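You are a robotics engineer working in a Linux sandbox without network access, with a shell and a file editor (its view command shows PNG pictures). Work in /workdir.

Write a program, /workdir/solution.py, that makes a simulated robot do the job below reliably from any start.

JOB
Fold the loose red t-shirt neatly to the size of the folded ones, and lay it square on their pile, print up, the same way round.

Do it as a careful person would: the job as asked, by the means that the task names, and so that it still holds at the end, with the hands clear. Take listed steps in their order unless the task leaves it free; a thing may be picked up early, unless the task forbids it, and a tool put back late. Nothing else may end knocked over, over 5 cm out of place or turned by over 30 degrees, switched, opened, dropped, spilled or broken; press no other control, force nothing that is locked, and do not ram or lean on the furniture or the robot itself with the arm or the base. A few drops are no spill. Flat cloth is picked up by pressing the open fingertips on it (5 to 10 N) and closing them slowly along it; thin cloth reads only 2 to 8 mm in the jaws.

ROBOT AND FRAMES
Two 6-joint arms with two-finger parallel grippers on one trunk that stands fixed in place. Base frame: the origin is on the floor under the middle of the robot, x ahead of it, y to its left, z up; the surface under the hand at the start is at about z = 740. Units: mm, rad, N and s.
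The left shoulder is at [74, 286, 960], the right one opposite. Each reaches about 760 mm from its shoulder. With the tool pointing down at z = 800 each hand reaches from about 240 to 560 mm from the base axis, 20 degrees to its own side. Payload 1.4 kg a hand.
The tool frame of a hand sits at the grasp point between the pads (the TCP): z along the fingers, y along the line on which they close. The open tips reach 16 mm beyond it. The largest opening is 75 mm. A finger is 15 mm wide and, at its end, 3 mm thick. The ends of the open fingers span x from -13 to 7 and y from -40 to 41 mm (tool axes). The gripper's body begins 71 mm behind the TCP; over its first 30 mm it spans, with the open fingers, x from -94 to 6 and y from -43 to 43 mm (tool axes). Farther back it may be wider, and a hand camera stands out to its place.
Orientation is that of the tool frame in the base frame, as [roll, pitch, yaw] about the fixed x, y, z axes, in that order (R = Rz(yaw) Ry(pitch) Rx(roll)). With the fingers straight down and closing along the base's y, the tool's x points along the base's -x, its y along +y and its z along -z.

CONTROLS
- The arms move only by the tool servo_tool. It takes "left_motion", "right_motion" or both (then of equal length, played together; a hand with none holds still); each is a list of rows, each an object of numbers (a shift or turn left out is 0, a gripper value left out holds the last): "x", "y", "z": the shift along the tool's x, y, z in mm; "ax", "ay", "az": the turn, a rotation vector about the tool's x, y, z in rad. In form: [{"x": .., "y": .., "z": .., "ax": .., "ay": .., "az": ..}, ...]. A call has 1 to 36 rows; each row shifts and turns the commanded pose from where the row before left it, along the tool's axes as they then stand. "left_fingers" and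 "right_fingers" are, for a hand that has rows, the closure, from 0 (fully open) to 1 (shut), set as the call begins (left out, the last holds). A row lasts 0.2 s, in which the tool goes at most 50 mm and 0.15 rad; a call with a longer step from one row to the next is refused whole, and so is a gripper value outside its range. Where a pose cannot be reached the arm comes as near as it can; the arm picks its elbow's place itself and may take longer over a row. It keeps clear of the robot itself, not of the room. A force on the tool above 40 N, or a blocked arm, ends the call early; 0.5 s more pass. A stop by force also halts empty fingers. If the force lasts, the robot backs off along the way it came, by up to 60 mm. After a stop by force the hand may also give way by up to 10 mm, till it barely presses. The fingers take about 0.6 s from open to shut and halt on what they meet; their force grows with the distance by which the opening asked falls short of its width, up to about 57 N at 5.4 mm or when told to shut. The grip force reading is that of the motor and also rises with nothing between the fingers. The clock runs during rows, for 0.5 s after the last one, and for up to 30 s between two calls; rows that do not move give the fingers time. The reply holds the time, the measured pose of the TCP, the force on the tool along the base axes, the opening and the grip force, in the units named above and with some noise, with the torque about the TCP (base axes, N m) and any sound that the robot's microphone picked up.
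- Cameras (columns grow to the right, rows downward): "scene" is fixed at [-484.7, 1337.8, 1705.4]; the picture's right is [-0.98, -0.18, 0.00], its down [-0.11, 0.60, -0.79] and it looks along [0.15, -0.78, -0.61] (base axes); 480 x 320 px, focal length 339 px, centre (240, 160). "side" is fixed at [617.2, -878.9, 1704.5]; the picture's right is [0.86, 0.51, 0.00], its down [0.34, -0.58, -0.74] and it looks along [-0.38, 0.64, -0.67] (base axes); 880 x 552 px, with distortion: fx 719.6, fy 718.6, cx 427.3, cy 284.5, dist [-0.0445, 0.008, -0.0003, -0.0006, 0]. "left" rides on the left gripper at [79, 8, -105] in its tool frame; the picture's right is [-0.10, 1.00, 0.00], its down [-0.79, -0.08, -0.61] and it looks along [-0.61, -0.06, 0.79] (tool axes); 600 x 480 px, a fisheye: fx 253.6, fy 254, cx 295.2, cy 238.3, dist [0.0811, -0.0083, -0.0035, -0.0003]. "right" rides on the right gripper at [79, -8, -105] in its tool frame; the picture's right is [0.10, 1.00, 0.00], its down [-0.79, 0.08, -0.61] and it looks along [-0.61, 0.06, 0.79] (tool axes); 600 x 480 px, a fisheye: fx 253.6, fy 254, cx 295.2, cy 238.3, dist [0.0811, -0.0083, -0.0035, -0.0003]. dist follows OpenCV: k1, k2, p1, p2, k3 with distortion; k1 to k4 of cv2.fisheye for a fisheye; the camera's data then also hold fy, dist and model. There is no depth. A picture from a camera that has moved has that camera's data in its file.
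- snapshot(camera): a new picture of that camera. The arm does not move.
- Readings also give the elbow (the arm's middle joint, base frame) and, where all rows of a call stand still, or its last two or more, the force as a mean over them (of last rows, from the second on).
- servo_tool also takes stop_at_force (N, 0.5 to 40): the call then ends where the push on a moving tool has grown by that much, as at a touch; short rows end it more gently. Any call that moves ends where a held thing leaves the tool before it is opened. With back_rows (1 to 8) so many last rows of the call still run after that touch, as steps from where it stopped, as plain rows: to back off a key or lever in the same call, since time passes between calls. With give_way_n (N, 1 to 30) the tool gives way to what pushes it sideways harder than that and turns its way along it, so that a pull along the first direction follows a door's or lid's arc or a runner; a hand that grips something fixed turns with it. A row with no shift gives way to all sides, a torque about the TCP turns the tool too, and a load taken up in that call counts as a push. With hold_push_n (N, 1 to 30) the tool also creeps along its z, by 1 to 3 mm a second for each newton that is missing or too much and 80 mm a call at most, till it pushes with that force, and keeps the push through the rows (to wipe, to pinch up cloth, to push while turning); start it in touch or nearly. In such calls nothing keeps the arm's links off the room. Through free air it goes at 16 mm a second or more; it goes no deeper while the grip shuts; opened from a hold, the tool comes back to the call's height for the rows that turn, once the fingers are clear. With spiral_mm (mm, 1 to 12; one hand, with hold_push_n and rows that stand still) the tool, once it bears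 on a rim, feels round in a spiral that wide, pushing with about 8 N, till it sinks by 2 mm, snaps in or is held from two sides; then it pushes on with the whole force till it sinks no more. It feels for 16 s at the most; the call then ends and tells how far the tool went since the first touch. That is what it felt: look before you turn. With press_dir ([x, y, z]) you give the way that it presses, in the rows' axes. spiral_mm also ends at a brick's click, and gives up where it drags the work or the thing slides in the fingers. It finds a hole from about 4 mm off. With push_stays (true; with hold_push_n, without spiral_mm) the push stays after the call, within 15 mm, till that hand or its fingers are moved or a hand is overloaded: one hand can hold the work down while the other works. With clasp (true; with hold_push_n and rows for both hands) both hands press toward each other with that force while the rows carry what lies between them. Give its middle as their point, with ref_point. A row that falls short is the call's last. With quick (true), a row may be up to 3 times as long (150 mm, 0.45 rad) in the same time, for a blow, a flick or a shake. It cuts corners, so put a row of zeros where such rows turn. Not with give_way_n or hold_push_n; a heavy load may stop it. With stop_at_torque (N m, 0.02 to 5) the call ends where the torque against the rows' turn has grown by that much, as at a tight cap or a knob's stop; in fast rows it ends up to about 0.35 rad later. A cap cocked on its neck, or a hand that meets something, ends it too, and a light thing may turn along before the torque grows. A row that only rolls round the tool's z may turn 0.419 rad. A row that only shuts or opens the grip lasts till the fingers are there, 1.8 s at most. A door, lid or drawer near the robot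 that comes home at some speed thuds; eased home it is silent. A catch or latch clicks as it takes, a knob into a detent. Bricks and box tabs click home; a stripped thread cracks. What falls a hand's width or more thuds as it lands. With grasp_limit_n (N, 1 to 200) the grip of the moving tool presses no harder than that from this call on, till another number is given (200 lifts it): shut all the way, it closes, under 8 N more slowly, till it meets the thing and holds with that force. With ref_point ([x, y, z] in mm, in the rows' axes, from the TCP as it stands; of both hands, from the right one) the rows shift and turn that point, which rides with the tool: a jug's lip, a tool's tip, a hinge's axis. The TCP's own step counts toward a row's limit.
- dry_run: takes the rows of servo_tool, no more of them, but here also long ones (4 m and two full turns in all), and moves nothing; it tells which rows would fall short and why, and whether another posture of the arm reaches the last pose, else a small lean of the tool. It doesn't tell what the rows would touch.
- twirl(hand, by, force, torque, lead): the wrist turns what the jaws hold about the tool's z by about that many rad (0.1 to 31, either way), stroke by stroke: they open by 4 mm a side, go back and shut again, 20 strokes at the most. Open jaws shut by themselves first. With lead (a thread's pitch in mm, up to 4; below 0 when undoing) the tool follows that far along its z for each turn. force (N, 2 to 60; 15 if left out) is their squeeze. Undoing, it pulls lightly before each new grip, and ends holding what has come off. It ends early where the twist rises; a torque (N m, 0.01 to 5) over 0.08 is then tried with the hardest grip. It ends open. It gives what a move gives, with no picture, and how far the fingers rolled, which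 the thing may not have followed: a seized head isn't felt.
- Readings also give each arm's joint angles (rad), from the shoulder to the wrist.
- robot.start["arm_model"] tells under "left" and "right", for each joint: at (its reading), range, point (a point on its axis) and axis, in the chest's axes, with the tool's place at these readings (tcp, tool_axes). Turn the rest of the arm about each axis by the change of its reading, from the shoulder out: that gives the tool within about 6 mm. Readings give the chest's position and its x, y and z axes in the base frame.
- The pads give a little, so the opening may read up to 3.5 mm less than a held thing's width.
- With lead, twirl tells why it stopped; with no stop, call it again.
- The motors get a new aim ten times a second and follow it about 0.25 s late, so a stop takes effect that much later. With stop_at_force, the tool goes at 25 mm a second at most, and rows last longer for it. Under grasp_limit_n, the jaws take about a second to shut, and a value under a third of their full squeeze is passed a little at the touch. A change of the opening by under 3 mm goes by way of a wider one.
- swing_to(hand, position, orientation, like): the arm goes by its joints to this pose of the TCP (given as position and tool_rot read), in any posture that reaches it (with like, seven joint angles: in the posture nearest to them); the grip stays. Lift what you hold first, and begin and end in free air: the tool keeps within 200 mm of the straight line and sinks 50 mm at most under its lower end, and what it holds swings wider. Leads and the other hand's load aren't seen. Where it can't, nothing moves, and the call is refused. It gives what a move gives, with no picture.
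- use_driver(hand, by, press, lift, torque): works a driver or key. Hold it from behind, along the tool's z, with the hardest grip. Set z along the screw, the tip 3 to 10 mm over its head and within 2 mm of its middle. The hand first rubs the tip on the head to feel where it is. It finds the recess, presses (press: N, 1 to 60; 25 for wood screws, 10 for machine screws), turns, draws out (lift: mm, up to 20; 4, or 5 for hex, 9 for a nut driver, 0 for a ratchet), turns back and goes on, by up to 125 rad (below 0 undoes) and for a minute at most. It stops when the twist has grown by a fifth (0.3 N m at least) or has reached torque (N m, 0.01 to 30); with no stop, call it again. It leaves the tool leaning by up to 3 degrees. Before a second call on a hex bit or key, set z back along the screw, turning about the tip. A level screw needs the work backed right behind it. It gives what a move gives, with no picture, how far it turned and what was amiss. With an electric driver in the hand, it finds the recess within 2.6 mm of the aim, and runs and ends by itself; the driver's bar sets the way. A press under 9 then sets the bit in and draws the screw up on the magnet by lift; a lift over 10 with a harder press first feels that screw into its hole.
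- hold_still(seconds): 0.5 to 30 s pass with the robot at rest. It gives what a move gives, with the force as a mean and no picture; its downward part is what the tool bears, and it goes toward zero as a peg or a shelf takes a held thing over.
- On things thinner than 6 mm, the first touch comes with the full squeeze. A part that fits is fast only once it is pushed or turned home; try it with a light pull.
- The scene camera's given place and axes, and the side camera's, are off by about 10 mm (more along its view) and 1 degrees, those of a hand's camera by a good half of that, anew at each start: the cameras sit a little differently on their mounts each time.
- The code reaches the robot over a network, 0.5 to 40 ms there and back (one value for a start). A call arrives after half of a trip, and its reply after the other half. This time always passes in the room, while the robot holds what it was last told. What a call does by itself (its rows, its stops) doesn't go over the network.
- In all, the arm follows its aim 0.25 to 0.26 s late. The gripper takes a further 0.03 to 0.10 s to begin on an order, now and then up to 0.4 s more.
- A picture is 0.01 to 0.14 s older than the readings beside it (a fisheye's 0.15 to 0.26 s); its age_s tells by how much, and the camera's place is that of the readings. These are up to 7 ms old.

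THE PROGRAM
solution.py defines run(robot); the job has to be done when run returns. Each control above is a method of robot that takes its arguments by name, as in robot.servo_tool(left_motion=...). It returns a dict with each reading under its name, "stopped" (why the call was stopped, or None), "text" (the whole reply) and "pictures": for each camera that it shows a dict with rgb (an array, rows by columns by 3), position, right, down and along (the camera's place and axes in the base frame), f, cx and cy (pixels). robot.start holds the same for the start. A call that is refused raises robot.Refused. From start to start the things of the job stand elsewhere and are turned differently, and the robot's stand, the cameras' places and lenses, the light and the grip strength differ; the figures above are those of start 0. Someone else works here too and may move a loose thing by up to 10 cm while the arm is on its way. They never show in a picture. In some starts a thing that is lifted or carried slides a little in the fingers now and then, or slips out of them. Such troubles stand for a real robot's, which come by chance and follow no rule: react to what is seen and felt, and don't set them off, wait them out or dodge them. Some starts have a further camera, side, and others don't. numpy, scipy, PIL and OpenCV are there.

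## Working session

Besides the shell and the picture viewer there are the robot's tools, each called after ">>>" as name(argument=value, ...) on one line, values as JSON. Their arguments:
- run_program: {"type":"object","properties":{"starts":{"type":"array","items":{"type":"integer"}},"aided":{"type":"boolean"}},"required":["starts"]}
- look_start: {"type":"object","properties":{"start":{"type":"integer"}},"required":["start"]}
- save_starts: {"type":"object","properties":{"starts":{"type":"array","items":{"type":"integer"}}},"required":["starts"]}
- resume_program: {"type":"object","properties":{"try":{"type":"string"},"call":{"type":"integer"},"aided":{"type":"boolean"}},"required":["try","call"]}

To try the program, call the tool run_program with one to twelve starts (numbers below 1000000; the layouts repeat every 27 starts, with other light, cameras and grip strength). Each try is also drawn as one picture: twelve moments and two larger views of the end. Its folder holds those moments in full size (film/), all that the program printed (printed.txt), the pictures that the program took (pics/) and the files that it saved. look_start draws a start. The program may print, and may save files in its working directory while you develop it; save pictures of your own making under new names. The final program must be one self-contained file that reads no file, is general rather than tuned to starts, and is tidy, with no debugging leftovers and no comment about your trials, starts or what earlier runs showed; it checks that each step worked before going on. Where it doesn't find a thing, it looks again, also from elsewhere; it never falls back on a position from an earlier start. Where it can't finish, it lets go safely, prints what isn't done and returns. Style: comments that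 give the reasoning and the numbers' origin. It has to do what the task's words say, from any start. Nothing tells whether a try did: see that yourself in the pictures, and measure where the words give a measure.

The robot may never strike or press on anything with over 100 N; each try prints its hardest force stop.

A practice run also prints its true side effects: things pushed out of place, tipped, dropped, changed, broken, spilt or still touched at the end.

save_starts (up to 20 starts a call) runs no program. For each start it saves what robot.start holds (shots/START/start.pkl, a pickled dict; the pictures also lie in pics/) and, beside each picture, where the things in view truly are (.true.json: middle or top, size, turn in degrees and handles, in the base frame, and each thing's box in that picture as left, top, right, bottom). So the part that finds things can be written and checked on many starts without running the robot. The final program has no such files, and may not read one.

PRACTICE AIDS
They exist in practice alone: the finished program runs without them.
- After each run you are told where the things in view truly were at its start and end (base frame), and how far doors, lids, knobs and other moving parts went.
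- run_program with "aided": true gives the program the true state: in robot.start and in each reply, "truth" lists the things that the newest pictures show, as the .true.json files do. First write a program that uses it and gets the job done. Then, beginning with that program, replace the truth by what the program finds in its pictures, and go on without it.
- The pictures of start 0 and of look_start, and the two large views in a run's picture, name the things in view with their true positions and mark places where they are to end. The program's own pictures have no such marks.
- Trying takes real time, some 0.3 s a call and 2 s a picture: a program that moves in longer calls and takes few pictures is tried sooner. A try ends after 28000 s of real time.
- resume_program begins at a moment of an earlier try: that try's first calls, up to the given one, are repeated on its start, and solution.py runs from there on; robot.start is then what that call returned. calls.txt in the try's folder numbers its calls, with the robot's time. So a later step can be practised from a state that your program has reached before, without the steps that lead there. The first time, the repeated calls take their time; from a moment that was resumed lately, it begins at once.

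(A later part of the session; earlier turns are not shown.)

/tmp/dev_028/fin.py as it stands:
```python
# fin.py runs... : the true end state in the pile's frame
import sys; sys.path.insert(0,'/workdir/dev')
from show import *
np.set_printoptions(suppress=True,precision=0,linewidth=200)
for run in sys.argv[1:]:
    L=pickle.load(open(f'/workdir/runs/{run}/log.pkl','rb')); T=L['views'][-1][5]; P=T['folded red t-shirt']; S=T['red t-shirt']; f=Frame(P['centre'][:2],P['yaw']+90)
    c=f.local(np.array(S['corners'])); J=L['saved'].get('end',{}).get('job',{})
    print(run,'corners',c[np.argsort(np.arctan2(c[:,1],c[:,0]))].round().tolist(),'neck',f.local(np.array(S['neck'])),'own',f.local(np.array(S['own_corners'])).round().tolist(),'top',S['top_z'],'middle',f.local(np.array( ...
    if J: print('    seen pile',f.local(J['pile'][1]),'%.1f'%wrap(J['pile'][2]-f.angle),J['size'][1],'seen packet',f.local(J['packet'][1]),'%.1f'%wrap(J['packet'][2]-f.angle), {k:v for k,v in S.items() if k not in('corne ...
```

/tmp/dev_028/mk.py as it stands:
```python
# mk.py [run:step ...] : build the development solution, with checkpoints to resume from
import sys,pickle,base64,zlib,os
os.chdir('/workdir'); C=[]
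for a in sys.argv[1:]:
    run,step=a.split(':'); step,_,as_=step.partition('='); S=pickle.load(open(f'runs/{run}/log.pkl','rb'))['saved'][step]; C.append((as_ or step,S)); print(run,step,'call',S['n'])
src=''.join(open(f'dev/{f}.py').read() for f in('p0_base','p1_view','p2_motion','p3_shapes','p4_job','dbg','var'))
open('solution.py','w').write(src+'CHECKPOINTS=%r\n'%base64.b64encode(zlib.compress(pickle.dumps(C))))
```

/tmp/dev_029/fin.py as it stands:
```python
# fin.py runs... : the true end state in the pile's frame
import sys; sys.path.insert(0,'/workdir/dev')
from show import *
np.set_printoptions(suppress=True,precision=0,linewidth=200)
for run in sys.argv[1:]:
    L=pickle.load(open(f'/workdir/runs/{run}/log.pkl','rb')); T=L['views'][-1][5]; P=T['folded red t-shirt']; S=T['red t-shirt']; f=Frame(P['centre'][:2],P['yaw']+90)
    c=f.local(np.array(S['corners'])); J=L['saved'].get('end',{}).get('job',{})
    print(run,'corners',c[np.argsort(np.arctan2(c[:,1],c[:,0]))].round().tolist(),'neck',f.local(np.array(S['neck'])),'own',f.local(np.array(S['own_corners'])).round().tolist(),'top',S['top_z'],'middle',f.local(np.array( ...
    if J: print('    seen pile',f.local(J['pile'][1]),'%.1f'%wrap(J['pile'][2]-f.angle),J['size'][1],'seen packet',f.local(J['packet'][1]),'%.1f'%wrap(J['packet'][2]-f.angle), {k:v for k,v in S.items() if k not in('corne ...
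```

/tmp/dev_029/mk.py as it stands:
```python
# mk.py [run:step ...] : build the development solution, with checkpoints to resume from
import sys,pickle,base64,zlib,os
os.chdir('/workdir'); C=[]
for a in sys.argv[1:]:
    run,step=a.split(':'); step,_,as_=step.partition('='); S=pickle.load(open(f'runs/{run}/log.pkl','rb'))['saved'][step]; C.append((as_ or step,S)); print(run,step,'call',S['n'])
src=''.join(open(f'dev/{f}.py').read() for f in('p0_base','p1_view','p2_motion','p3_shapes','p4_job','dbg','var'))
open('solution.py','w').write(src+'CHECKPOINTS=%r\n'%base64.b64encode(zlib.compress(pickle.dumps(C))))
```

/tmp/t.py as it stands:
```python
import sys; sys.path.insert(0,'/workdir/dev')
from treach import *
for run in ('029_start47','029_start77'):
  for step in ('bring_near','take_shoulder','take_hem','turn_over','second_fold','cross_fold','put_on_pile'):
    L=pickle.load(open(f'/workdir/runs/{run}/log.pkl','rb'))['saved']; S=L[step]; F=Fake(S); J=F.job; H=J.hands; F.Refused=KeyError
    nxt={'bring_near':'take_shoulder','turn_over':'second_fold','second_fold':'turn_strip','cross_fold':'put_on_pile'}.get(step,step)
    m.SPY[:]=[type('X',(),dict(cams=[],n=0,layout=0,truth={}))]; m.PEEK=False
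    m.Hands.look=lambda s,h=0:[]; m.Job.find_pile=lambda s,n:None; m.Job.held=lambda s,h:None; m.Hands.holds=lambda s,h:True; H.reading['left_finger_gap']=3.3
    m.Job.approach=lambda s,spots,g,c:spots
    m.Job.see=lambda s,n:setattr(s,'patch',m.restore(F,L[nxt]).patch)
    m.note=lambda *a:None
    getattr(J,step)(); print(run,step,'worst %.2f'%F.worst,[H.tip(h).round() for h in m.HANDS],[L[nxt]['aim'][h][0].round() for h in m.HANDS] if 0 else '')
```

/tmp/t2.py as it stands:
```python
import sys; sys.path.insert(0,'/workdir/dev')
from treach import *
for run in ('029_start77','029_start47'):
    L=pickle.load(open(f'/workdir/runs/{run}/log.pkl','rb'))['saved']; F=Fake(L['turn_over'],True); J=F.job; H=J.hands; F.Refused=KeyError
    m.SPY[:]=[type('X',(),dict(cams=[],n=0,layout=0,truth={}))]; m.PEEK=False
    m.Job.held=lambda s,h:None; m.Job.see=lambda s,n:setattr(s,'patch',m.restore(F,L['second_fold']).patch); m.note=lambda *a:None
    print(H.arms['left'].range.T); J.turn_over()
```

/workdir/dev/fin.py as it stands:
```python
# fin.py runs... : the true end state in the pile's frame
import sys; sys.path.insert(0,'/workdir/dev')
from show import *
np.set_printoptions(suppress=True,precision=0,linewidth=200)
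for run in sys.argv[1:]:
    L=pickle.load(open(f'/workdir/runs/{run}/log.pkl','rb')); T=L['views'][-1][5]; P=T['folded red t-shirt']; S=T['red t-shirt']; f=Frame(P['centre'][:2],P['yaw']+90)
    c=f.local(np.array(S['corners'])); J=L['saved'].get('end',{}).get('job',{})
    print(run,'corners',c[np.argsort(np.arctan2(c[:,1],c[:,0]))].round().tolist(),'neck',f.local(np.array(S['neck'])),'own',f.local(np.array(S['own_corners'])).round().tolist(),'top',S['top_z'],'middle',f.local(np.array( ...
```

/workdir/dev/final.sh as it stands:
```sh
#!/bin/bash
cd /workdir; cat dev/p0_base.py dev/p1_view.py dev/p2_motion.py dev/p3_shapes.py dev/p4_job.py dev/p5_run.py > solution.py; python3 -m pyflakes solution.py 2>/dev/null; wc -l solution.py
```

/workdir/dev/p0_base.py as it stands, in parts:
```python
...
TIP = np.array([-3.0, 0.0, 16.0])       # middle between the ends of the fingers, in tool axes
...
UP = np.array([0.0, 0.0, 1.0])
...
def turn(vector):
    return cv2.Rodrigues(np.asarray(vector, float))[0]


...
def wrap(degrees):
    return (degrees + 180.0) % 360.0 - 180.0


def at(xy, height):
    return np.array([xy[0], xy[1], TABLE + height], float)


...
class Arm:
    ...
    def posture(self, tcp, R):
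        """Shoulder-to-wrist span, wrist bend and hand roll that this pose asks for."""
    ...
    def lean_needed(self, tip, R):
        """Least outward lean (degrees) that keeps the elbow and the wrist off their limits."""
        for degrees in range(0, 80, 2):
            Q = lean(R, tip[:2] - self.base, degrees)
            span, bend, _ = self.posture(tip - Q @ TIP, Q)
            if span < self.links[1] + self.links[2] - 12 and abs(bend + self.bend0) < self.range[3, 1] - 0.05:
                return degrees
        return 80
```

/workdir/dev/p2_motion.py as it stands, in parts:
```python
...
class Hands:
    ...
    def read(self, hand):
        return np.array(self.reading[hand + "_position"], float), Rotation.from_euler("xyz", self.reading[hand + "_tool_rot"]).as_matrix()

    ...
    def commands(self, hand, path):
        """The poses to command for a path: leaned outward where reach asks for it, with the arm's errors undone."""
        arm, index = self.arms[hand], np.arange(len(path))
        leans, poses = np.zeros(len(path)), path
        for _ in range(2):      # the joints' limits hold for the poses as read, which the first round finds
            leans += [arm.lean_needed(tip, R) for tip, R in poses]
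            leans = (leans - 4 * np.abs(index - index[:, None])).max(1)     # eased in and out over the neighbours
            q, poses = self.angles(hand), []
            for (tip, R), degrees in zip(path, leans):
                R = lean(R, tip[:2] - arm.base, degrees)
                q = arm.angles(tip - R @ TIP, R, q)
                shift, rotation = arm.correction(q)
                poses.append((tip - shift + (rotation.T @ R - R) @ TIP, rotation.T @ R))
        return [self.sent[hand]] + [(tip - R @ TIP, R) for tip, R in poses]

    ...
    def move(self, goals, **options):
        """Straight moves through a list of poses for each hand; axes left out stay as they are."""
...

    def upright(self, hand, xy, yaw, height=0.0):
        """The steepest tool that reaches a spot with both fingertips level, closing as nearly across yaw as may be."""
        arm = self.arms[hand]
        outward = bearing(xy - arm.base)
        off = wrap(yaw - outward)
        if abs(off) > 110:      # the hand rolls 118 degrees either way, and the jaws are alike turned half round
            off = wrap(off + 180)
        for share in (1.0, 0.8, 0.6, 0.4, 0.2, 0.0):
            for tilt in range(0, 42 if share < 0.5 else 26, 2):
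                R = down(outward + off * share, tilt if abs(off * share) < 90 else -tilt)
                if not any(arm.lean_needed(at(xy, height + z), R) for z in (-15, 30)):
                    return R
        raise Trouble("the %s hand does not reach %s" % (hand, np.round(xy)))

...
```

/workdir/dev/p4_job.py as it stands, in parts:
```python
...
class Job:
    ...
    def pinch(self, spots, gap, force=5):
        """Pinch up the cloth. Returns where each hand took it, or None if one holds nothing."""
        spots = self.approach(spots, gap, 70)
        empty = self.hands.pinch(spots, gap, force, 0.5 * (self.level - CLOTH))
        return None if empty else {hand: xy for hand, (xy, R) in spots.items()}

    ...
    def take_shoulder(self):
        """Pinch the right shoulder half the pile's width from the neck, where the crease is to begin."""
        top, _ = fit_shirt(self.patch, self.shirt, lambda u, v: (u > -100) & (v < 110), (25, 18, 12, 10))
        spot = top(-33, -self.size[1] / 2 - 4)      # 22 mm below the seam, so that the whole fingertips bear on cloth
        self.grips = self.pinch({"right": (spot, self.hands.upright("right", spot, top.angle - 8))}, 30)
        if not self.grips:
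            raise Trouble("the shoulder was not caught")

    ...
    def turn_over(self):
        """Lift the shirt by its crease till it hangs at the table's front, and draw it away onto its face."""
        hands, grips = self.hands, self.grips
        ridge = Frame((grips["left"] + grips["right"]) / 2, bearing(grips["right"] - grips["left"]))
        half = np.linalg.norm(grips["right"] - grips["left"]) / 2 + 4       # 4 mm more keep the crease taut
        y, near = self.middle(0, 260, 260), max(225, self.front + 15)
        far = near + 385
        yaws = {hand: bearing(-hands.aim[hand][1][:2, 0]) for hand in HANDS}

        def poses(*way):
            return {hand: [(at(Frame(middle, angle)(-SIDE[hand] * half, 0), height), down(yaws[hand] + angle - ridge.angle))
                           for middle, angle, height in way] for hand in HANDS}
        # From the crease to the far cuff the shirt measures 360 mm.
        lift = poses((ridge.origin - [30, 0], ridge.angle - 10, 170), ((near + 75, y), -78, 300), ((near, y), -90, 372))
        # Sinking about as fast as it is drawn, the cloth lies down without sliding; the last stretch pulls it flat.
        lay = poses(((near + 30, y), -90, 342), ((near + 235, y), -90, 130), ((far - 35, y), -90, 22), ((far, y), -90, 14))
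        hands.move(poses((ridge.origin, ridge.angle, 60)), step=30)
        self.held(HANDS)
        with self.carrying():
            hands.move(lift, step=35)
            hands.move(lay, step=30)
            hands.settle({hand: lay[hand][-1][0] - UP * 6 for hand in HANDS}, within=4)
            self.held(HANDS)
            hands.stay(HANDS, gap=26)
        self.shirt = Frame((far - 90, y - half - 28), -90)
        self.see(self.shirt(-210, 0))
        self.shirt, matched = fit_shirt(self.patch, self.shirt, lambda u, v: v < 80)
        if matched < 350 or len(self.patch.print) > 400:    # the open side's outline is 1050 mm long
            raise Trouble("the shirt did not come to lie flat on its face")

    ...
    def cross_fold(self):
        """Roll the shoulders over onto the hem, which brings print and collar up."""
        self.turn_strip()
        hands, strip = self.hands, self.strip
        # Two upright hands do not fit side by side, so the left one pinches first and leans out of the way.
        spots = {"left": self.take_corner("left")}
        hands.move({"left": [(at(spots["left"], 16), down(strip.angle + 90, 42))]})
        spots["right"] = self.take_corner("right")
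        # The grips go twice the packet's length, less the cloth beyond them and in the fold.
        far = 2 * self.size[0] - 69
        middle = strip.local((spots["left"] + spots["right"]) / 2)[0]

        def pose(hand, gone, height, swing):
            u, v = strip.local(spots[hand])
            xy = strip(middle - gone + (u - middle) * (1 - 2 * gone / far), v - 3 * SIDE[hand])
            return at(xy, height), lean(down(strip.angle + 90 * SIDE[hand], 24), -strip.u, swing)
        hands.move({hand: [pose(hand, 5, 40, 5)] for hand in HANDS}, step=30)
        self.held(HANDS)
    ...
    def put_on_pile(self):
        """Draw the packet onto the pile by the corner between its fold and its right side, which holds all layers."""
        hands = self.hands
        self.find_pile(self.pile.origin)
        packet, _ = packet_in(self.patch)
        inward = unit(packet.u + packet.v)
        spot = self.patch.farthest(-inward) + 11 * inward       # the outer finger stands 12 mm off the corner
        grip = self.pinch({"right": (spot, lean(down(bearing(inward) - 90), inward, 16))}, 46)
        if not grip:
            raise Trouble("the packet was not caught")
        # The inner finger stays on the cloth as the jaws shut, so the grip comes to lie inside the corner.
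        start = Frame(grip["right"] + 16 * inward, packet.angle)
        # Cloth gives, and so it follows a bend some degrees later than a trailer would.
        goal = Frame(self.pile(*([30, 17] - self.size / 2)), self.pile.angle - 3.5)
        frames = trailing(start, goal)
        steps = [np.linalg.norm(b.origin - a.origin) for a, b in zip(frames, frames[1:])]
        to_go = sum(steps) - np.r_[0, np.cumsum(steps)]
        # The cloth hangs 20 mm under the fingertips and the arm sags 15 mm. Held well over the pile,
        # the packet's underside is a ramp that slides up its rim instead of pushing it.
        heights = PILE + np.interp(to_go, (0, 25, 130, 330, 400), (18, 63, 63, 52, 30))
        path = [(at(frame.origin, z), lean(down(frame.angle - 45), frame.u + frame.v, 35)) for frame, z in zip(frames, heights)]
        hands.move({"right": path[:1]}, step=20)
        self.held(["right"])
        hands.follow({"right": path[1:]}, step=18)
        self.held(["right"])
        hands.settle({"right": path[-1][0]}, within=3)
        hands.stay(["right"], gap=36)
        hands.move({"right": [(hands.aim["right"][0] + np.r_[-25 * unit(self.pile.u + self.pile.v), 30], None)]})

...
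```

View /workdir/view/a.png

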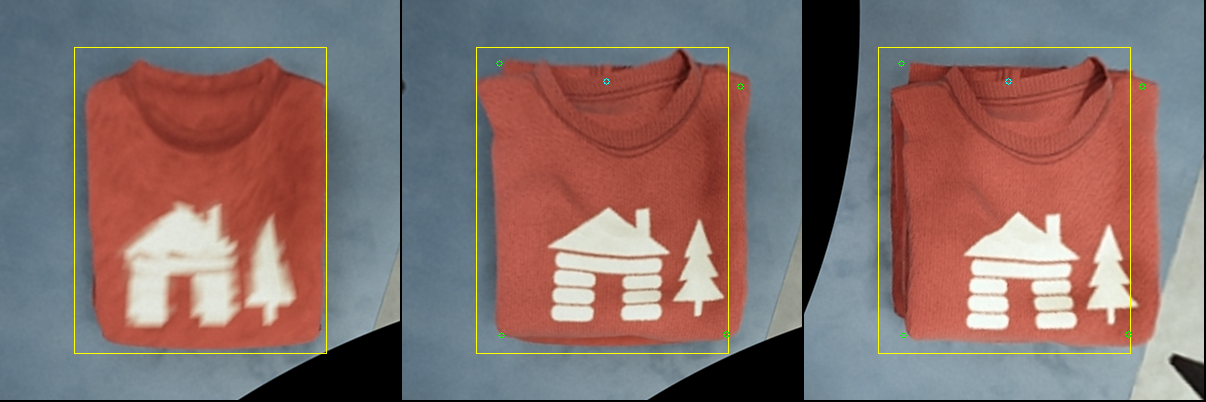

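```bash
cd /workdir; python3 - <<'E'
def sub(f,a,b):
    s=open(f).read(); assert s.count(a)==1,(f,a,s.count(a)); open(f,'w').write(s.replace(a,b))
sub('dev/p0_base.py','''        return 80
''','''        return 80

    def within_roll(self, tip, R):
        """R, rolled back by as much as it would take the last joint past its limit."""
        roll, limit = self.posture(tip - R @ TIP, R)[2], self.range[5, 1] - 0.08
        return R @ turn(UP * (np.clip(roll, -limit, limit) - roll))
''')
sub('dev/p2_motion.py','''poses.append((tip - shift + (rotation.T @ R - R) @ TIP, rotation.T @ R))''','''poses.append((tip - shift + (rotation.T @ R - R) @ TIP, arm.within_roll(tip, rotation.T @ R)))''')
sub('dev/p2_motion.py','def upright(self, hand, xy, yaw, height=0.0):','def upright(self, hand, xy, yaw):')
sub('dev/p2_motion.py','''        off = wrap(yaw - outward)
        if abs(off) > 110:      # the hand rolls 118 degrees either way, and the jaws are alike turned half round
            off = wrap(off + 180)
''','''        off = np.clip(wrap(yaw - outward), -110, 110)       # the hand rolls 118 degrees either way
''')
sub('dev/p2_motion.py','arm.lean_needed(at(xy, height + z), R)','arm.lean_needed(at(xy, z), R)')
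sub('dev/p4_job.py','''        self.grips = self.pinch({"right": (spot, self.hands.upright("right", spot, top.angle - 8))}, 30)''','''        # The hand begins rolled far to the left, as it has to turn to the right with the shirt.
        self.grips = self.pinch({"right": (spot, self.hands.upright("right", spot, top.angle + 172))}, 30)''')
sub('dev/p4_job.py','''            hands.move(lift, step=35)
''','''            with suppress(Trouble):     # however high it got, drawing it away is the flattest way to put it down
                hands.move(lift, step=35)
''')
sub('dev/p4_job.py','far = 2 * self.size[0] - 69','far = 2 * self.size[0] - 79')
sub('dev/p4_job.py','[30, 17] - self.size / 2','[28, 18] - self.size / 2')
E
python3 dev/mk.py; sed -i "s/('029_start47','029_start77')/('029_start47','029_start77','030_start27')/" /tmp/t.py; python3 /tmp/t.py 2>&1 | tail -22 | cut -c1-60; grep -E "@|TROUBLE|result" runs/030_start29/trace.txt | cut -c1-150 | head -22;  grep -E "@|TROUBLE|result" runs/030_start46/trace.txt | cut -c1-150 | head -22; python3 dev/lay.py
```

```text
029_start77 bring_near worst 0.13 [array([605., 103., 790.])
029_start77 take_shoulder worst 0.20 [array([ 380.,  220., 1
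029_start77 take_hem worst 0.32 [array([322.,  45., 778.]), 
029_start77 turn_over worst 0.06 [array([648., 184., 754.]),
029_start77 second_fold worst 0.24 [array([533., 201., 758.]
029_start77 cross_fold worst 0.28 [array([655., 113., 755.])
029_start77 put_on_pile worst 0.07 [array([ 380.,  220., 104
030_start27 bring_near worst 0.14 [array([556., 138., 791.])
030_start27 take_shoulder worst 0.24 [array([ 380.,  220., 1
030_start27 take_hem worst 0.24 [array([273.,  86., 779.]), 
030_start27 turn_over worst -0.01 [array([610., 187., 754.])
Traceback (most recent call last):
  File "/tmp/t.py", line 12, in <module>
    getattr(J,step)(); print(run,step,'worst %.2f'%F.worst,[
    ~~~~~~~~~~~~~~~^^
  File "/workdir/solution.py", line 1077, in second_fold
    self.see(shirt(-210, 0))
    ~~~~~~~~^^^^^^^^^^^^^^^^
  File "/tmp/t.py", line 10, in <lambda>
    m.Job.see=lambda s,n:setattr(s,'patch',m.restore(F,L[nxt
                                                       ~^^^^
KeyError: 'turn_strip'
    calibrate@survey  [0.6 0.6 0.5 0.5 0.4 0.4 1.3 0.8 0.2 0.5 0.6 0.7 0.4 0.6 0.6 0.6 0.5 0.5 0.6 0.6]
    packet_in@find_pile  [ 387. -517.] 8.8 [215.5 181.4]
    find_shirt@bring_near  [ 646. -148.] 337.2 585.0
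    fit_shirt@bring_near  [ 648. -148.] 336.1 537.0
    drift@approach [446.2  74.9] [-3.9 -6.6]
    drift@approach [ 520.1 -239.1] [ 0.6 -1.7]
    fit_shirt@bring_near  [ 612. -199.] -54.9 621.0
    fit_shirt@take_shoulder  [ 607. -199.] -54.2 414.0
    drift@approach [ 510.7 -228. ] [-1.2  0.7]
    fit_shirt@open_hem  [ 621. -178.] -49.7 474.0
    straight_edge@take_hem  [273.  79.] 133.2
    straight_edge@take_hem  [281. -47.] -137.0
    drift@approach [275.7  45.4] [-1.1 -1. ]
    TROUBLE a move was cut short: out of reach
    TROUBLE a move was cut short: out of reach
    TROUBLE the shirt is not wholly to be seen
    TROUBLE the shirt is not wholly to be seen
    TROUBLE the shirt is not wholly to be seen
    TROUBLE the shirt is not wholly to be seen
    result 
    calibrate@survey  [0.6 0.6 0.6 0.5 0.5 0.4 0.8 0.7 0.4 0.6 0.7 0.6 0.5 0.6 0.6 0.7 0.5 0.6 0.6 0.7]
    packet_in@find_pile  [ 464. -350.] -11.0 [215.9 183. ]
    find_shirt@bring_near  [660.  42.] -18.7 705.0
    fit_shirt@bring_near  [663.  41.] -20.9 588.0
    drift@approach [449.4 253. ] [-2.1 -2. ]
    drift@approach [539.9 -56.6] [-0.4  8.7]
    fit_shirt@bring_near  [ 619. -125.] -53.4 621.0
    fit_shirt@take_shoulder  [ 616. -125.] -52.2 420.0
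    drift@approach [ 520.2 -156.9] [-0.7  2.6]
    fit_shirt@open_hem  [ 620. -102.] -52.4 513.0
    straight_edge@take_hem  [284. 170.] 128.7
    straight_edge@take_hem  [286.  45.] -138.8
    drift@approach [283.7 136.1] [-1. -1.]
    TROUBLE a move was cut short: out of reach
    fit_shirt@turn_over  [ 428. -243.] -109.8 75.0
    TROUBLE the shirt did not come to lie flat on its face
    find_shirt@bring_near  [232.  19.] 69.0 213.0
    TROUBLE the shirt does not lie spread out with its print up
    find_shirt@bring_near  [232.  20.] 68.9 213.0
    TROUBLE the shirt does not lie spread out with its print up
    find_shirt@bring_near  [232.  19.] 69.0 210.0
    TROUBLE the shirt does not lie spread out with its print up
0 neck [601  24] 13 Lhem [154  95] Rhem [ 230 -236] cuffL [432  79] [430 206] pile [400.0, -462.0] -73.0 gun [355.0, 385.0] side
1 neck [672  46] 2 Lhem [246 202] Rhem [ 258 -138] cuffL [517 133] [539 258] pile [442.0, -420.0] -97.0 gun [406.0, 435.0] side
2 neck [ 650 -153] -25 Lhem [341 179] Rhem [ 197 -129] cuffL [551  -5] [627  96] pile [389.0, -515.0] -81.0 gun [406.0, 335.0] side
3 neck [647   0] -29 Lhem [361 352] Rhem [197  54] cuffL [558 154] [641 250] pile [434.0, -334.0] -98.0 gun [406.0, 485.0] side
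4 neck [649  78] -17 Lhem [298 364] Rhem [198  40] cuffL [531 211] [593 322] pile [390.0, -307.0] -80.0 gun [405.0, 535.0] side
5 neck [691  38] -6 Lhem [293 254] Rhem [255 -84] cuffL [551 147] [591 267] pile [459.0, -414.0] -74.0 gun [0, 0] side
6 neck [590 -37] -7 Lhem [194 182] Rhem [ 153 -155] cuffL [451  73] [491 193] pile [350.0, -386.0] -93.0 gun [406.0, 435.0] side
7 neck [566 -78] -17 Lhem [213 205] Rhem [ 115 -121] cuffL [447  54] [508 165] pile [399.0, -470.0] -94.0 gun [356.0, 385.0] side
8 neck [624 140] -6 Lhem [223 350] Rhem [189  12] cuffL [482 246] [520 367] pile [364.0, -326.0] -91.0 gun [405.0, 535.0] side
9 neck [591  68] 0 Lhem [171 238] Rhem [ 171 -102] cuffL [439 160] [465 284] pile [426.0, -397.0] -85.0 gun [356.0, 435.0] side
10 neck [700 -25] 4 Lhem [269 113] Rhem [ 294 -226] cuffL [542  55] [558 181] pile [394.0, -468.0] -80.0 gun [406.0, 385.0] side
11 neck [722  11] -17 Lhem [373 299] Rhem [271 -25] cuffL [605 145] [667 255] pile [0, 0] None gun [455.0, 486.0] side
12 neck [ 611 -126] -26 Lhem [307 211] Rhem [159 -95] cuffL [514  23] [592 124] pile [317.0, -488.0] -91.0 gun [356.0, 335.0] side
13 neck [621 103] 6 Lhem [186 228] Rhem [ 222 -111] cuffL [461 178] [473 304] pile [338.0, -342.0] -90.0 gun [356.0, 485.0] side
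14 neck [631  94] 13 Lhem [184 166] Rhem [ 260 -166] cuffL [463 149] [460 276] pile [396.0, -399.0] -95.0 gun [356.0, 435.0] side
15 neck [629  55] 4 Lhem [198 193] Rhem [ 223 -146] cuffL [471 135] [488 261] pile [362.0, -412.0] -84.0 gun [406.0, 435.0] side
16 neck [678  95] -19 Lhem [334 390] Rhem [225  68] cuffL [563 231] [627 340] pile [427.0, -305.0] -96.0 gun [405.0, 535.0] side
17 neck [621  -5] -22 Lhem [294 309] Rhem [168  -7] cuffL [514 137] [584 243] pile [432.0, -341.0] -102.0 gun [356.0, 485.0] side
18 neck [656  71] 12 Lhem [209 150] Rhem [ 280 -183] cuffL [488 129] [487 256] pile [478.0, -382.0] -98.0 gun [405.0, 435.0] side
19 neck [660  46] -20 Lhem [324 350] Rhem [207  30] cuffL [549 185] [616 292] pile [467.0, -352.0] -101.0 gun [406.0, 485.0] side
20 neck [645  42] -6 Lhem [244 253] Rhem [210 -86] cuffL [503 148] [541 269] pile [513.0, -401.0] -90.0 gun [405.0, 435.0] side
21 neck [601  62] -6 Lhem [201 274] Rhem [166 -64] cuffL [459 169] [498 290] pile [362.0, -294.0] -78.0 gun [405.0, 535.0] side
22 neck [603  75] -9 Lhem [216 310] Rhem [161 -25] cuffL [468 191] [513 309] pile [425.0, -365.0] -74.0 gun [406.0, 485.0] side
23 neck [ 769 -117] -8 Lhem [377 111] Rhem [ 329 -226] cuffL [631  -4] [675 115] pile [412.0, -532.0] -85.0 gun [456.0, 335.0] side
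24 neck [644  77] -7 Lhem [248 297] Rhem [207 -41] cuffL [505 187] [545 307] pile [444.0, -360.0] -74.0 gun [455.0, 486.0] side
25 neck [695  86] -2 Lhem [281 269] Rhem [270 -71] cuffL [546 182] [576 306] pile [441.0, -385.0] -90.0 gun [456.0, 485.0] side
26 neck [629  97] -20 Lhem [291 399] Rhem [176  79] cuffL [517 235] [583 343] pile [405.0, -317.0] -85.0 gun [0, 0] side
```

```bash
cd /workdir; sed -i "s/('029_start77','029_start47')/('030_start27',)/" /tmp/t2.py; python3 /tmp/t2.py 2>&1 | grep -E "margin (-|0\.0)" | cut -c1-170
```

```text
left 13 [ 217.  191. 1126.] q [ 0.87 -0.5   1.66  1.46  1.69 -0.76] margin 0.08 3 tilt 31 [392.36   0.13   0.76]
right 12 [ 244. -179. 1114.] q [ 0.29 -0.61  1.86  1.39  1.44  2.  ] margin 0.06 5 tilt 29 [356.01   0.06   2.  ]
right 13 [ 216. -181. 1132.] q [ 0.3  -0.72  1.85  1.45  1.39  2.07] margin -0.01 5 tilt 33 [357.48   0.12   2.07]
left 2 [ 250.  190. 1097.] q [ 0.72 -0.33  1.65  1.46  1.62 -0.88] margin 0.08 3 tilt 21 [393.78   0.13   0.88]
right 1 [ 233. -181. 1115.] q [ 0.29 -0.66  1.89  1.4   1.41  2.05] margin 0.01 5 tilt 31 [351.01   0.07   2.05]
right 2 [ 248. -179. 1101.] q [ 0.32 -0.53  1.83  1.44  1.47  2.04] margin 0.02 5 tilt 23 [361.51   0.11   2.04]
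right 3 [ 268. -179. 1080.] q [ 0.3  -0.48  1.89  1.36  1.48  2.02] margin 0.04 5 tilt 22 [351.37   0.03   2.02]
right 4 [ 288. -179. 1059.] q [ 0.28 -0.41  1.93  1.28  1.49  2.01] margin 0.05 5 tilt 20 [343.33  -0.05   2.01]
right 5 [ 308. -179. 1038.] q [ 0.26 -0.34  1.96  1.21  1.5   2.  ] margin 0.06 5 tilt 19 [337.82  -0.12   2.  ]
right 6 [ 328. -179. 1018.] q [ 0.25 -0.26  1.97  1.14  1.5   1.98] margin 0.08 5 tilt 17 [335.15  -0.19   1.98]
right 7 [ 348. -180.  997.] q [ 0.23 -0.16  1.97  1.07  1.51  1.97] margin 0.09 5 tilt 15 [335.2   -0.26   1.97]
```

```bash
cd /workdir; python3 - <<'E'
def sub(f,a,b):
    s=open(f).read(); assert s.count(a)==1,(f,a,s.count(a)); open(f,'w').write(s.replace(a,b))
sub('dev/p0_base.py','''        roll, limit = self.posture(tip - R @ TIP, R)[2], self.range[5, 1] - 0.08
        return R @ turn(UP * (np.clip(roll, -limit, limit) - roll))
''','''        limit = self.range[5, 1] - 0.08
        for _ in range(2):      # the wrist lies off the tool's axis, so rolling shifts it a little
            roll = self.posture(tip - R @ TIP, R)[2]
            R = R @ turn(UP * (np.clip(roll, -limit, limit) - roll))
        return R
''')
E
python3 dev/mk.py; python3 /tmp/t2.py 2>&1 | grep -E "margin (-|0\.0)" | cut -c1-170 | head -4
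```

```text
left 13 [ 217.  191. 1126.] q [ 0.87 -0.5   1.66  1.46  1.69 -0.76] margin 0.08 3 tilt 31 [392.36   0.13   0.76]
right 12 [ 244. -179. 1114.] q [ 0.29 -0.61  1.86  1.39  1.44  2.  ] margin 0.06 5 tilt 29 [356.01   0.06   2.  ]
right 13 [ 216. -181. 1132.] q [ 0.3  -0.72  1.85  1.45  1.39  2.07] margin -0.01 5 tilt 33 [357.48   0.12   2.07]
left 2 [ 250.  190. 1097.] q [ 0.72 -0.33  1.65  1.46  1.62 -0.88] margin 0.08 3 tilt 21 [393.78   0.13   0.88]
```

>>> run_program(starts=[29,46,40,35,38,45], aided=true)

```text
start 29: the program ran to its end; ended at 209 s after 165 calls; force stops 0; side effects: none; picture: runs/031_start29/film.png
truly, at the start (base frame, mm): red t-shirt middle [470.0, -81.0, 744.0], its own corners (two of the hem, then the upper outer ends) [[362.0, 167.0, 756.0], [407.0, -160.0, 749.0], [468.0, -349.0, 742.0], [549.0, -68.0, 748.0]], the middle of its top edge [650.0, -153.0, 742.0], 81% lying open; folded red t-shirt middle [389.0, -515.0, 771.0], turned -81.0 degrees; folded red t-shirt middle [400.0, -504.0, 750.0], turned -84.0 degrees; red tape gun middle [406.0, 335.0, 769.0], turned 0.0 degrees
truly, at the end (base frame, mm): red t-shirt middle [372.0, -523.0, 793.0], its own corners (two of the hem, then the upper outer ends) [[484.0, -448.0, 794.0], [483.0, -529.0, 798.0], [392.0, -466.0, 798.0], [335.0, -531.0, 786.0]], the middle of its top edge [462.0, -507.0, 787.0], 30% lying open; folded red t-shirt middle [389.0, -515.0, 771.0], turned -81.0 degrees; folded red t-shirt middle [400.0, -504.0, 750.0], turned -84.0 degrees; red tape gun middle [406.0, 335.0, 769.0], turned 0.0 degrees; brown carton right wall middle [387.0, 515.0, 744.0], turned to 2.0 degrees (shut 90.0, open 0.0); brown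 carton right bottom flap middle [310.0, 515.0, 744.0], turned to -0.0 degrees (shut 90.0, open 0.0); brown carton right top flap middle [464.0, 515.0, 744.0], turned to -0.0 degrees (shut 90.0, open 0.0); brown carton back wall middle [387.0, 550.0, 751.0], turned to 178.0 degrees (shut 90.0, open 0.0); brown carton back bottom flap middle [306.0, 550.0, 751.0], turned to 0.0 degrees (shut 90.0, open 0.0); brown carton back top flap middle [468.0, 550.0, 751.0], turned to 0.0 degrees (shut 90.0, open 0.0)
truly, parts that move: brown carton right bottom flap turns from 90 (shut) to 0 (open) degrees: -0 at the start, -0 to -0 on the way, -0 at the end; brown carton right wall turns from 90 (shut) to 0 (open) degrees: 2 at the start, 2 to 2 on the way, 2 at the end; brown carton back bottom flap turns from 90 (shut) to 0 (open) degrees: 0 at the start, 0 to 0 on the way, 0 at the end; brown carton back wall turns from 90 (shut) to 0 (open) degrees: 178 at the start, 178 to 178 on the way, 178 at the end; brown carton back top flap turns from 90 (shut) to 0 (open) degrees: 0 at the start, 0 to 0 on the way, 0 at the end; brown carton right top flap turns from 90 (shut) to 0 (open) degrees: -0 at the start, -0 to -0 on the way, -0 at the end; brown carton front bottom flap turns from 90 (shut) to 0 (open) degrees: 0 at the start, 0 to 0 on the way, 0 at the end
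the shirt measures 221 x 204 mm on a pile of 223 x 189 mm, is turned by 1 degrees and reaches 13 mm beyond the pile

start 46: the program ran to its end; ended at 220 s after 168 calls; force stops 0; side effects: none; picture: runs/031_start46/film.png
truly, at the start (base frame, mm): red t-shirt middle [475.0, 102.0, 744.0], its own corners (two of the hem, then the upper outer ends) [[345.0, 340.0, 756.0], [419.0, 18.0, 749.0], [497.0, -165.0, 743.0], [552.0, 122.0, 749.0]], the middle of its top edge [661.0, 46.0, 742.0], 82% lying open; folded red t-shirt middle [467.0, -352.0, 771.0], turned -101.0 degrees; folded red t-shirt middle [477.0, -354.0, 750.0], turned -103.0 degrees; red tape gun middle [406.0, 485.0, 769.0], turned 0.0 degrees
truly, at the end (base frame, mm): red t-shirt middle [466.0, -368.0, 792.0], its own corners (two of the hem, then the upper outer ends) [[573.0, -361.0, 793.0], [551.0, -417.0, 795.0], [513.0, -333.0, 800.0], [489.0, -412.0, 791.0]], the middle of its top edge [562.0, -409.0, 793.0], 28% lying open; folded red t-shirt middle [467.0, -352.0, 771.0], turned -101.0 degrees; folded red t-shirt middle [477.0, -354.0, 750.0], turned -103.0 degrees; red tape gun middle [406.0, 485.0, 769.0], turned 0.0 degrees
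truly, parts that move: brown carton back bottom flap turns from 90 (shut) to 0 (open) degrees: 0 at the start, 0 to 0 on the way, 0 at the end; brown carton right bottom flap turns from 90 (shut) to 0 (open) degrees: -0 at the start, -0 to -0 on the way, -0 at the end; brown carton right wall turns from 90 (shut) to 0 (open) degrees: 2 at the start, 2 to 2 on the way, 2 at the end; brown carton right top flap turns from 90 (shut) to 0 (open) degrees: -0 at the start, -0 to -0 on the way, -0 at the end; brown carton back top flap turns from 90 (shut) to 0 (open) degrees: 0 at the start, 0 to 0 on the way, 0 at the end
FAILED inspect Trouble('the shirt measures 229 x 212 mm on a pile of 225 x 191 mm, is turned by -4 degrees and reaches 30 mm beyond the pile')
the shirt measures 229 x 212 mm on a pile of 225 x 191 mm, is turned by -4 degrees and reaches 30 mm beyond the pile

start 40: the program ran to its end; ended at 205 s after 168 calls; force stops 0; side effects: none; picture: runs/031_start40/film.png
truly, at the start (base frame, mm): red t-shirt middle [431.0, 72.0, 744.0], its own corners (two of the hem, then the upper outer ends) [[209.0, 229.0, 756.0], [417.0, -29.0, 749.0], [568.0, -159.0, 743.0], [491.0, 123.0, 749.0]], the middle of its top edge [622.0, 103.0, 742.0], 82% lying open; red tape gun middle [355.0, 485.0, 769.0], turned 0.0 degrees; folded red t-shirt middle [338.0, -342.0, 771.0], turned -90.0 degrees; folded red t-shirt middle [348.0, -339.0, 750.0], turned -92.0 degrees
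truly, at the end (base frame, mm): red t-shirt middle [412.0, 13.0, 749.0], its own corners (two of the hem, then the upper outer ends) [[629.0, 33.0, 758.0], [642.0, 17.0, 758.0], [304.0, 53.0, 757.0], [298.0, -84.0, 753.0]], the middle of its top edge [220.0, 25.0, 742.0], 41% lying open; folded red t-shirt middle [338.0, -342.0, 771.0], turned -90.0 degrees; folded red t-shirt middle [348.0, -339.0, 750.0], turned -92.0 degrees; red tape gun middle [355.0, 485.0, 769.0], turned 0.0 degrees
truly, parts that move: brown carton right bottom flap turns from 90 (shut) to 0 (open) degrees: -0 at the start, -0 to -0 on the way, -0 at the end; brown carton back wall turns from 90 (shut) to 0 (open) degrees: 178 at the start, 178 to 178 on the way, 178 at the end; brown carton right wall turns from 90 (shut) to 0 (open) degrees: 2 at the start, 2 to 2 on the way, 2 at the end; brown carton right top flap turns from 90 (shut) to 0 (open) degrees: -0 at the start, -0 to -0 on the way, -0 at the end; brown carton back top flap turns from 90 (shut) to 0 (open) degrees: 0 at the start, 0 to 0 on the way, 0 at the end; brown carton back bottom flap turns from 90 (shut) to 0 (open) degrees: 0 at the start, 0 to 0 on the way, 0 at the end
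FAILED cross_fold Trouble('a move was cut short: out of reach')

start 35: the program ran to its end; ended at 214 s after 166 calls; force stops 0; side effects: none; picture: runs/031_start35/film.png
truly, at the start (base frame, mm): red t-shirt middle [431.0, 148.0, 744.0], its own corners (two of the hem, then the upper outer ends) [[246.0, 346.0, 755.0], [398.0, 52.0, 749.0], [518.0, -105.0, 743.0], [501.0, 186.0, 749.0]], the middle of its top edge [624.0, 140.0, 742.0], 82% lying open; folded red t-shirt middle [364.0, -326.0, 771.0], turned -91.0 degrees; folded red t-shirt middle [374.0, -325.0, 750.0], turned -94.0 degrees
truly, at the end (base frame, mm): red t-shirt middle [357.0, -343.0, 792.0], its own corners (two of the hem, then the upper outer ends) [[468.0, -310.0, 792.0], [463.0, -365.0, 798.0], [392.0, -292.0, 799.0], [389.0, -388.0, 790.0]], the middle of its top edge [455.0, -345.0, 795.0], 27% lying open; folded red t-shirt middle [364.0, -326.0, 771.0], turned -91.0 degrees; folded red t-shirt middle [374.0, -325.0, 750.0], turned -94.0 degrees; red tape gun middle [405.0, 535.0, 769.0], turned 0.0 degrees
truly, parts that move: brown carton right wall turns from 90 (shut) to 0 (open) degrees: 2 at the start, 2 to 2 on the way, 2 at the end; brown carton right bottom flap turns from 90 (shut) to 0 (open) degrees: -0 at the start, -0 to -0 on the way, -0 at the end
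FAILED inspect Trouble('the shirt measures 217 x 207 mm on a pile of 225 x 190 mm, is turned by -0 degrees and reaches 26 mm beyond the pile')
the shirt measures 217 x 207 mm on a pile of 225 x 190 mm, is turned by -0 degrees and reaches 26 mm beyond the pile

start 38: the program ran to its end; ended at 53 s after 53 calls; force stops 0; side effects: none; picture: runs/031_start38/film.png
truly, at the start (base frame, mm): red t-shirt middle [535.0, 58.0, 744.0], its own corners (two of the hem, then the upper outer ends) [[394.0, 291.0, 756.0], [483.0, -28.0, 749.0], [568.0, -207.0, 743.0], [611.0, 82.0, 749.0]], the middle of its top edge [723.0, 11.0, 742.0], 82% lying open; red tape gun middle [455.0, 486.0, 769.0], turned 0.0 degrees
truly, at the end (base frame, mm): red t-shirt middle [535.0, 58.0, 744.0], its own corners (two of the hem, then the upper outer ends) [[394.0, 291.0, 756.0], [483.0, -28.0, 749.0], [568.0, -207.0, 743.0], [611.0, 82.0, 749.0]], the middle of its top edge [723.0, 11.0, 742.0], 82% lying open; red tape gun middle [455.0, 486.0, 769.0], turned 0.0 degrees; brown carton right bottom flap middle [359.0, 665.0, 744.0], turned to -0.0 degrees (shut 90.0, open 0.0); brown carton back bottom flap middle [355.0, 700.0, 751.0], turned to 0.0 degrees (shut 90.0, open 0.0); brown carton right wall middle [437.0, 665.0, 744.0], turned to 2.0 degrees (shut 90.0, open 0.0); folded red t-shirt middle [584.0, -349.0, 771.0], turned -104.0 degrees; brown carton back wall middle [437.0, 700.0, 751.0], turned to 178.0 degrees (shut 90.0, open 0.0); folded red t-shirt middle [593.0, -349.0, 750.0], turned -107.0 degrees; brown carton back top flap middle [518.0, 700.0, 751.0], turned to 0.0 degrees (shut 90.0, open 0.0)
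truly, parts that move: brown carton right bottom flap turns from 90 (shut) to 0 (open) degrees: -0 at the start, -0 to -0 on the way, -0 at the end; brown carton back bottom flap turns from 90 (shut) to 0 (open) degrees: 0 at the start, 0 to 0 on the way, 0 at the end; brown carton right wall turns from 90 (shut) to 0 (open) degrees: 2 at the start, 2 to 2 on the way, 2 at the end; brown carton back wall turns from 90 (shut) to 0 (open) degrees: 178 at the start, 178 to 178 on the way, 178 at the end; brown carton back top flap turns from 90 (shut) to 0 (open) degrees: 0 at the start, 0 to 0 on the way, 0 at the end
FAILED survey Trouble('a move was cut short: out of reach')

start 45: the program ran to its end; ended at 218 s after 164 calls; force stops 0; side effects: none; picture: runs/031_start45/film.png
truly, at the start (base frame, mm): red t-shirt middle [469.0, 20.0, 744.0], its own corners (two of the hem, then the upper outer ends) [[233.0, 153.0, 756.0], [466.0, -81.0, 749.0], [629.0, -195.0, 743.0], [524.0, 78.0, 749.0]], the middle of its top edge [656.0, 71.0, 742.0], 82% lying open; folded red t-shirt middle [478.0, -382.0, 771.0], turned -98.0 degrees; folded red t-shirt middle [488.0, -386.0, 750.0], turned -100.0 degrees
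truly, at the end (base frame, mm): red t-shirt middle [470.0, -387.0, 792.0], its own corners (two of the hem, then the upper outer ends) [[591.0, -375.0, 793.0], [566.0, -434.0, 800.0], [511.0, -346.0, 797.0], [481.0, -424.0, 791.0]], the middle of its top edge [561.0, -411.0, 787.0], 29% lying open; folded red t-shirt middle [478.0, -382.0, 771.0], turned -98.0 degrees; folded red t-shirt middle [488.0, -386.0, 750.0], turned -100.0 degrees; red tape gun middle [405.0, 435.0, 769.0], turned 0.0 degrees
truly, parts that move: brown carton right bottom flap turns from 90 (shut) to 0 (open) degrees: -0 at the start, -0 to -0 on the way, -0 at the end; brown carton right wall turns from 90 (shut) to 0 (open) degrees: 2 at the start, 2 to 2 on the way, 2 at the end; brown carton back bottom flap turns from 90 (shut) to 0 (open) degrees: 0 at the start, 0 to 0 on the way, 0 at the end; brown carton back wall turns from 90 (shut) to 0 (open) degrees: 178 at the start, 178 to 178 on the way, 178 at the end; brown carton right top flap turns from 90 (shut) to 0 (open) degrees: -0 at the start, -0 to -0 on the way, -0 at the end; brown carton back top flap turns from 90 (shut) to 0 (open) degrees: 0 at the start, 0 to 0 on the way, 0 at the end
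the shirt measures 222 x 200 mm on a pile of 223 x 190 mm, is turned by -4 degrees and reaches 18 mm beyond the pile
```

```bash
cd /workdir; grep -h -B2 "TROUBLE" runs/031_start38/trace.txt | cut -c1-420 | head -8; echo; grep -h -B3 "TROUBLE" runs/031_start40/trace.txt | cut -c1-420 | head -24; grep -E "@|==" runs/031_start40/trace.txt | tail -14| cut -c1-150; python3 dev/fin.py 031_start29 031_start46 031_start35 031_start45; bash dev/row.sh 031_start29 031_start46 031_start35 031_start45
```

```text
 36 t= 38.9 r=  80 survey.find_pile.look_down.travel | r n22 [ 617 -685  260] off[-1  0  5] F[-3  4 -1] g75.0 
 38 t= 41.8 r=  85 survey.find_pile.look_down.travel | r n35 [ 628 -692  265] off[-128   33   17] F[0 1 1] g75.0  right hand out of reach, approached as far as the arm can: row 9 (row 9: joint 4 at its end (1 is at the shoulder); short by 2.0 mm and 0.087 rad)
    TROUBLE a move was cut short: out of reach
--
 41 t= 44.8 r=  88 let_go | l n1 [349 444 345] off[-1 -1  0] F[-1 -2 -2] g29.8 
 42 t= 45.5 r=  89 let_go | r n12 [ 629 -693  263] off[-14  35   5] F[-3  0  0] g30.0  right hand out of reach, approached as far as the arm can: row 1 (row 1: joint 4 at its end (1 is at the shoulder); short by 2.0 mm and 0.122 rad)
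    TROUBLE a move was cut short: out of reach
 43 t= 46.4 r=  90 survey.look_from.travel | l n25 [349 444 346] off[  9 151   2] F[-1 -1 -1] g29.8 | r n25 [ 630 -694  264] off[ 297 -385  -90] F[-1  2  1] g30.0  right hand out of reach, approached as far as the arm can: row 1 (row 1: joint 4 at its end (1 is at the shoulder); short by 1.0 mm and 0.14 rad)

== first_fold after call 38
  -- bring_near after call 38
    find_shirt@bring_near  [621. 104.] 6.5 453.0
    TROUBLE the shirt does not lie spread out with its print up
--
132 t=162.4 r=1158 cross_fold.take_corner.pinch.approach.travel | r n7 [264 -62  82] off[-3  2  7] F[0 0 0] g44.7 
    drift@approach [267.  -63.5] [-19.2  10.4]
134 t=163.7 r=1175 cross_fold.take_corner.pinch.pinch.touch.travel | r n2 [263 -59  80] off[15 -6 59] F[ 0 -1  1] g44.7  right hand out of reach, approached as far as the arm can: row 1 (row 1: the arm would meet the other arm; short by 21.0 mm and 0.0 rad)
    TROUBLE a move was cut short: out of reach
--
136 t=169.9 r=1217 let_go.stay.stay | l n1 [250  45  14] off[-3 -2  0] F[0 0 1] g30.4 
137 t=171.1 r=1225 let_go.stay.stay | r n1 [262 -59  78] off[-1  0 -2] F[ 0 -1 -1] g29.9 
138 t=171.8 r=1230 let_go | l n3 [250  45  14] off[  -6  -26 -112] F[ 0 -1 -1] g30.4  left hand out of reach, approached as far as the arm can: row 1 (row 1: the arm would meet the other arm; short by 37.0 mm and 0.0 rad)
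    TROUBLE a move was cut short: out of reach
--
150 t=187.4 r=1307 cross_fold | l n6 [249  49  15] off[-1 -3  0] F[0 0 0] g4.6 
151 t=189.3 r=1320 cross_fold.take_corner.pinch.approach.travel | r n7 [257 -63  77] off[ 0 -2  2] F[ 0 -1  1] g44.9 
    drift@approach [257.5 -60.7] None
    TROUBLE the shirt does not lie where it was seen
--
154 t=191.5 r=1336 let_go.stay.stay | l n1 [249  49  15] off[-1 -3  1] F[-1 -1  0] g29.6 
155 t=192.6 r=1341 let_go.stay.stay | r n1 [257 -63  74] off[ 0 -3 -1] F[-1 -1  0] g29.9 
156 t=193.4 r=1345 let_go | l n3 [249  49  15] off[  -5  -26 -111] F[0 1 0] g29.6  left hand out of reach, approached as far as the arm can: row 1 (row 1: the arm would meet the other arm; short by 37.0 mm and 0.0 rad)
    TROUBLE a move was cut short: out of reach
    drift@approach [395.4 215.2] [ 0.4 -3.2]
    rectangle@second_fold  [536.  16.] -91.0 [436.8 179.5]
== cross_fold after call 110
    rectangle@turn_strip  [536.  16.] -91.0 [436.8 179.5]
    drift@approach [482.6 127.3] [-3.1 -7.6]
    drift@approach [588.8 -94.6] [-5.9  7.5]
    rectangle@turn_strip  [465.  -2.] 184.5 [439.7 166.4]
    drift@approach [251.5  47.3] [-4.2 -7.5]
    drift@approach [267.  -63.5] [-19.2  10.4]
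    rectangle@turn_strip  [454.   4.] 185.0 [434.3 165.7]
    drift@approach [249.   52.1] [-0.5 -8.3]
    drift@approach [257.5 -60.7] None
    rectangle@turn_strip  [435.  11.] 185.0 [431.3 162.3]
    drift@approach [237.3  58.8] [-5.3 -9.7]
031_start29 corners [[-103.0, -97.0], [104.0, -96.0], [105.0, 97.0], [-110.0, 83.0]] neck [73. -4.] own [[104.0, 51.0], [91.0, -29.0], [11.0, 48.0], [-56.0, -7.0]] top 824.0 middle [-18.  -5.]
031_start46 corners [[-102.0, -91.0], [84.0, -125.0], [115.0, 67.0], [-82.0, 90.0]] neck [104. -38.] own [[106.0, 11.0], [95.0, -48.0], [42.0, 27.0], [33.0, -55.0]] top 814.0 middle [  2. -16.]
031_start35 corners [[-97.0, -102.0], [104.0, -100.0], [105.0, 78.0], [-102.0, 68.0]] neck [ 91. -17.] own [[104.0, 18.0], [100.0, -37.0], [27.0, 34.0], [26.0, -62.0]] top 815.0 middle [ -7. -17.]
031_start45 corners [[-105.0, -89.0], [99.0, -103.0], [119.0, 80.0], [-87.0, 96.0]] neck [ 86. -17.] own [[111.0, 23.0], [94.0, -39.0], [28.0, 40.0], [9.0, -41.0]] top 819.0 middle [-7. -6.]
```

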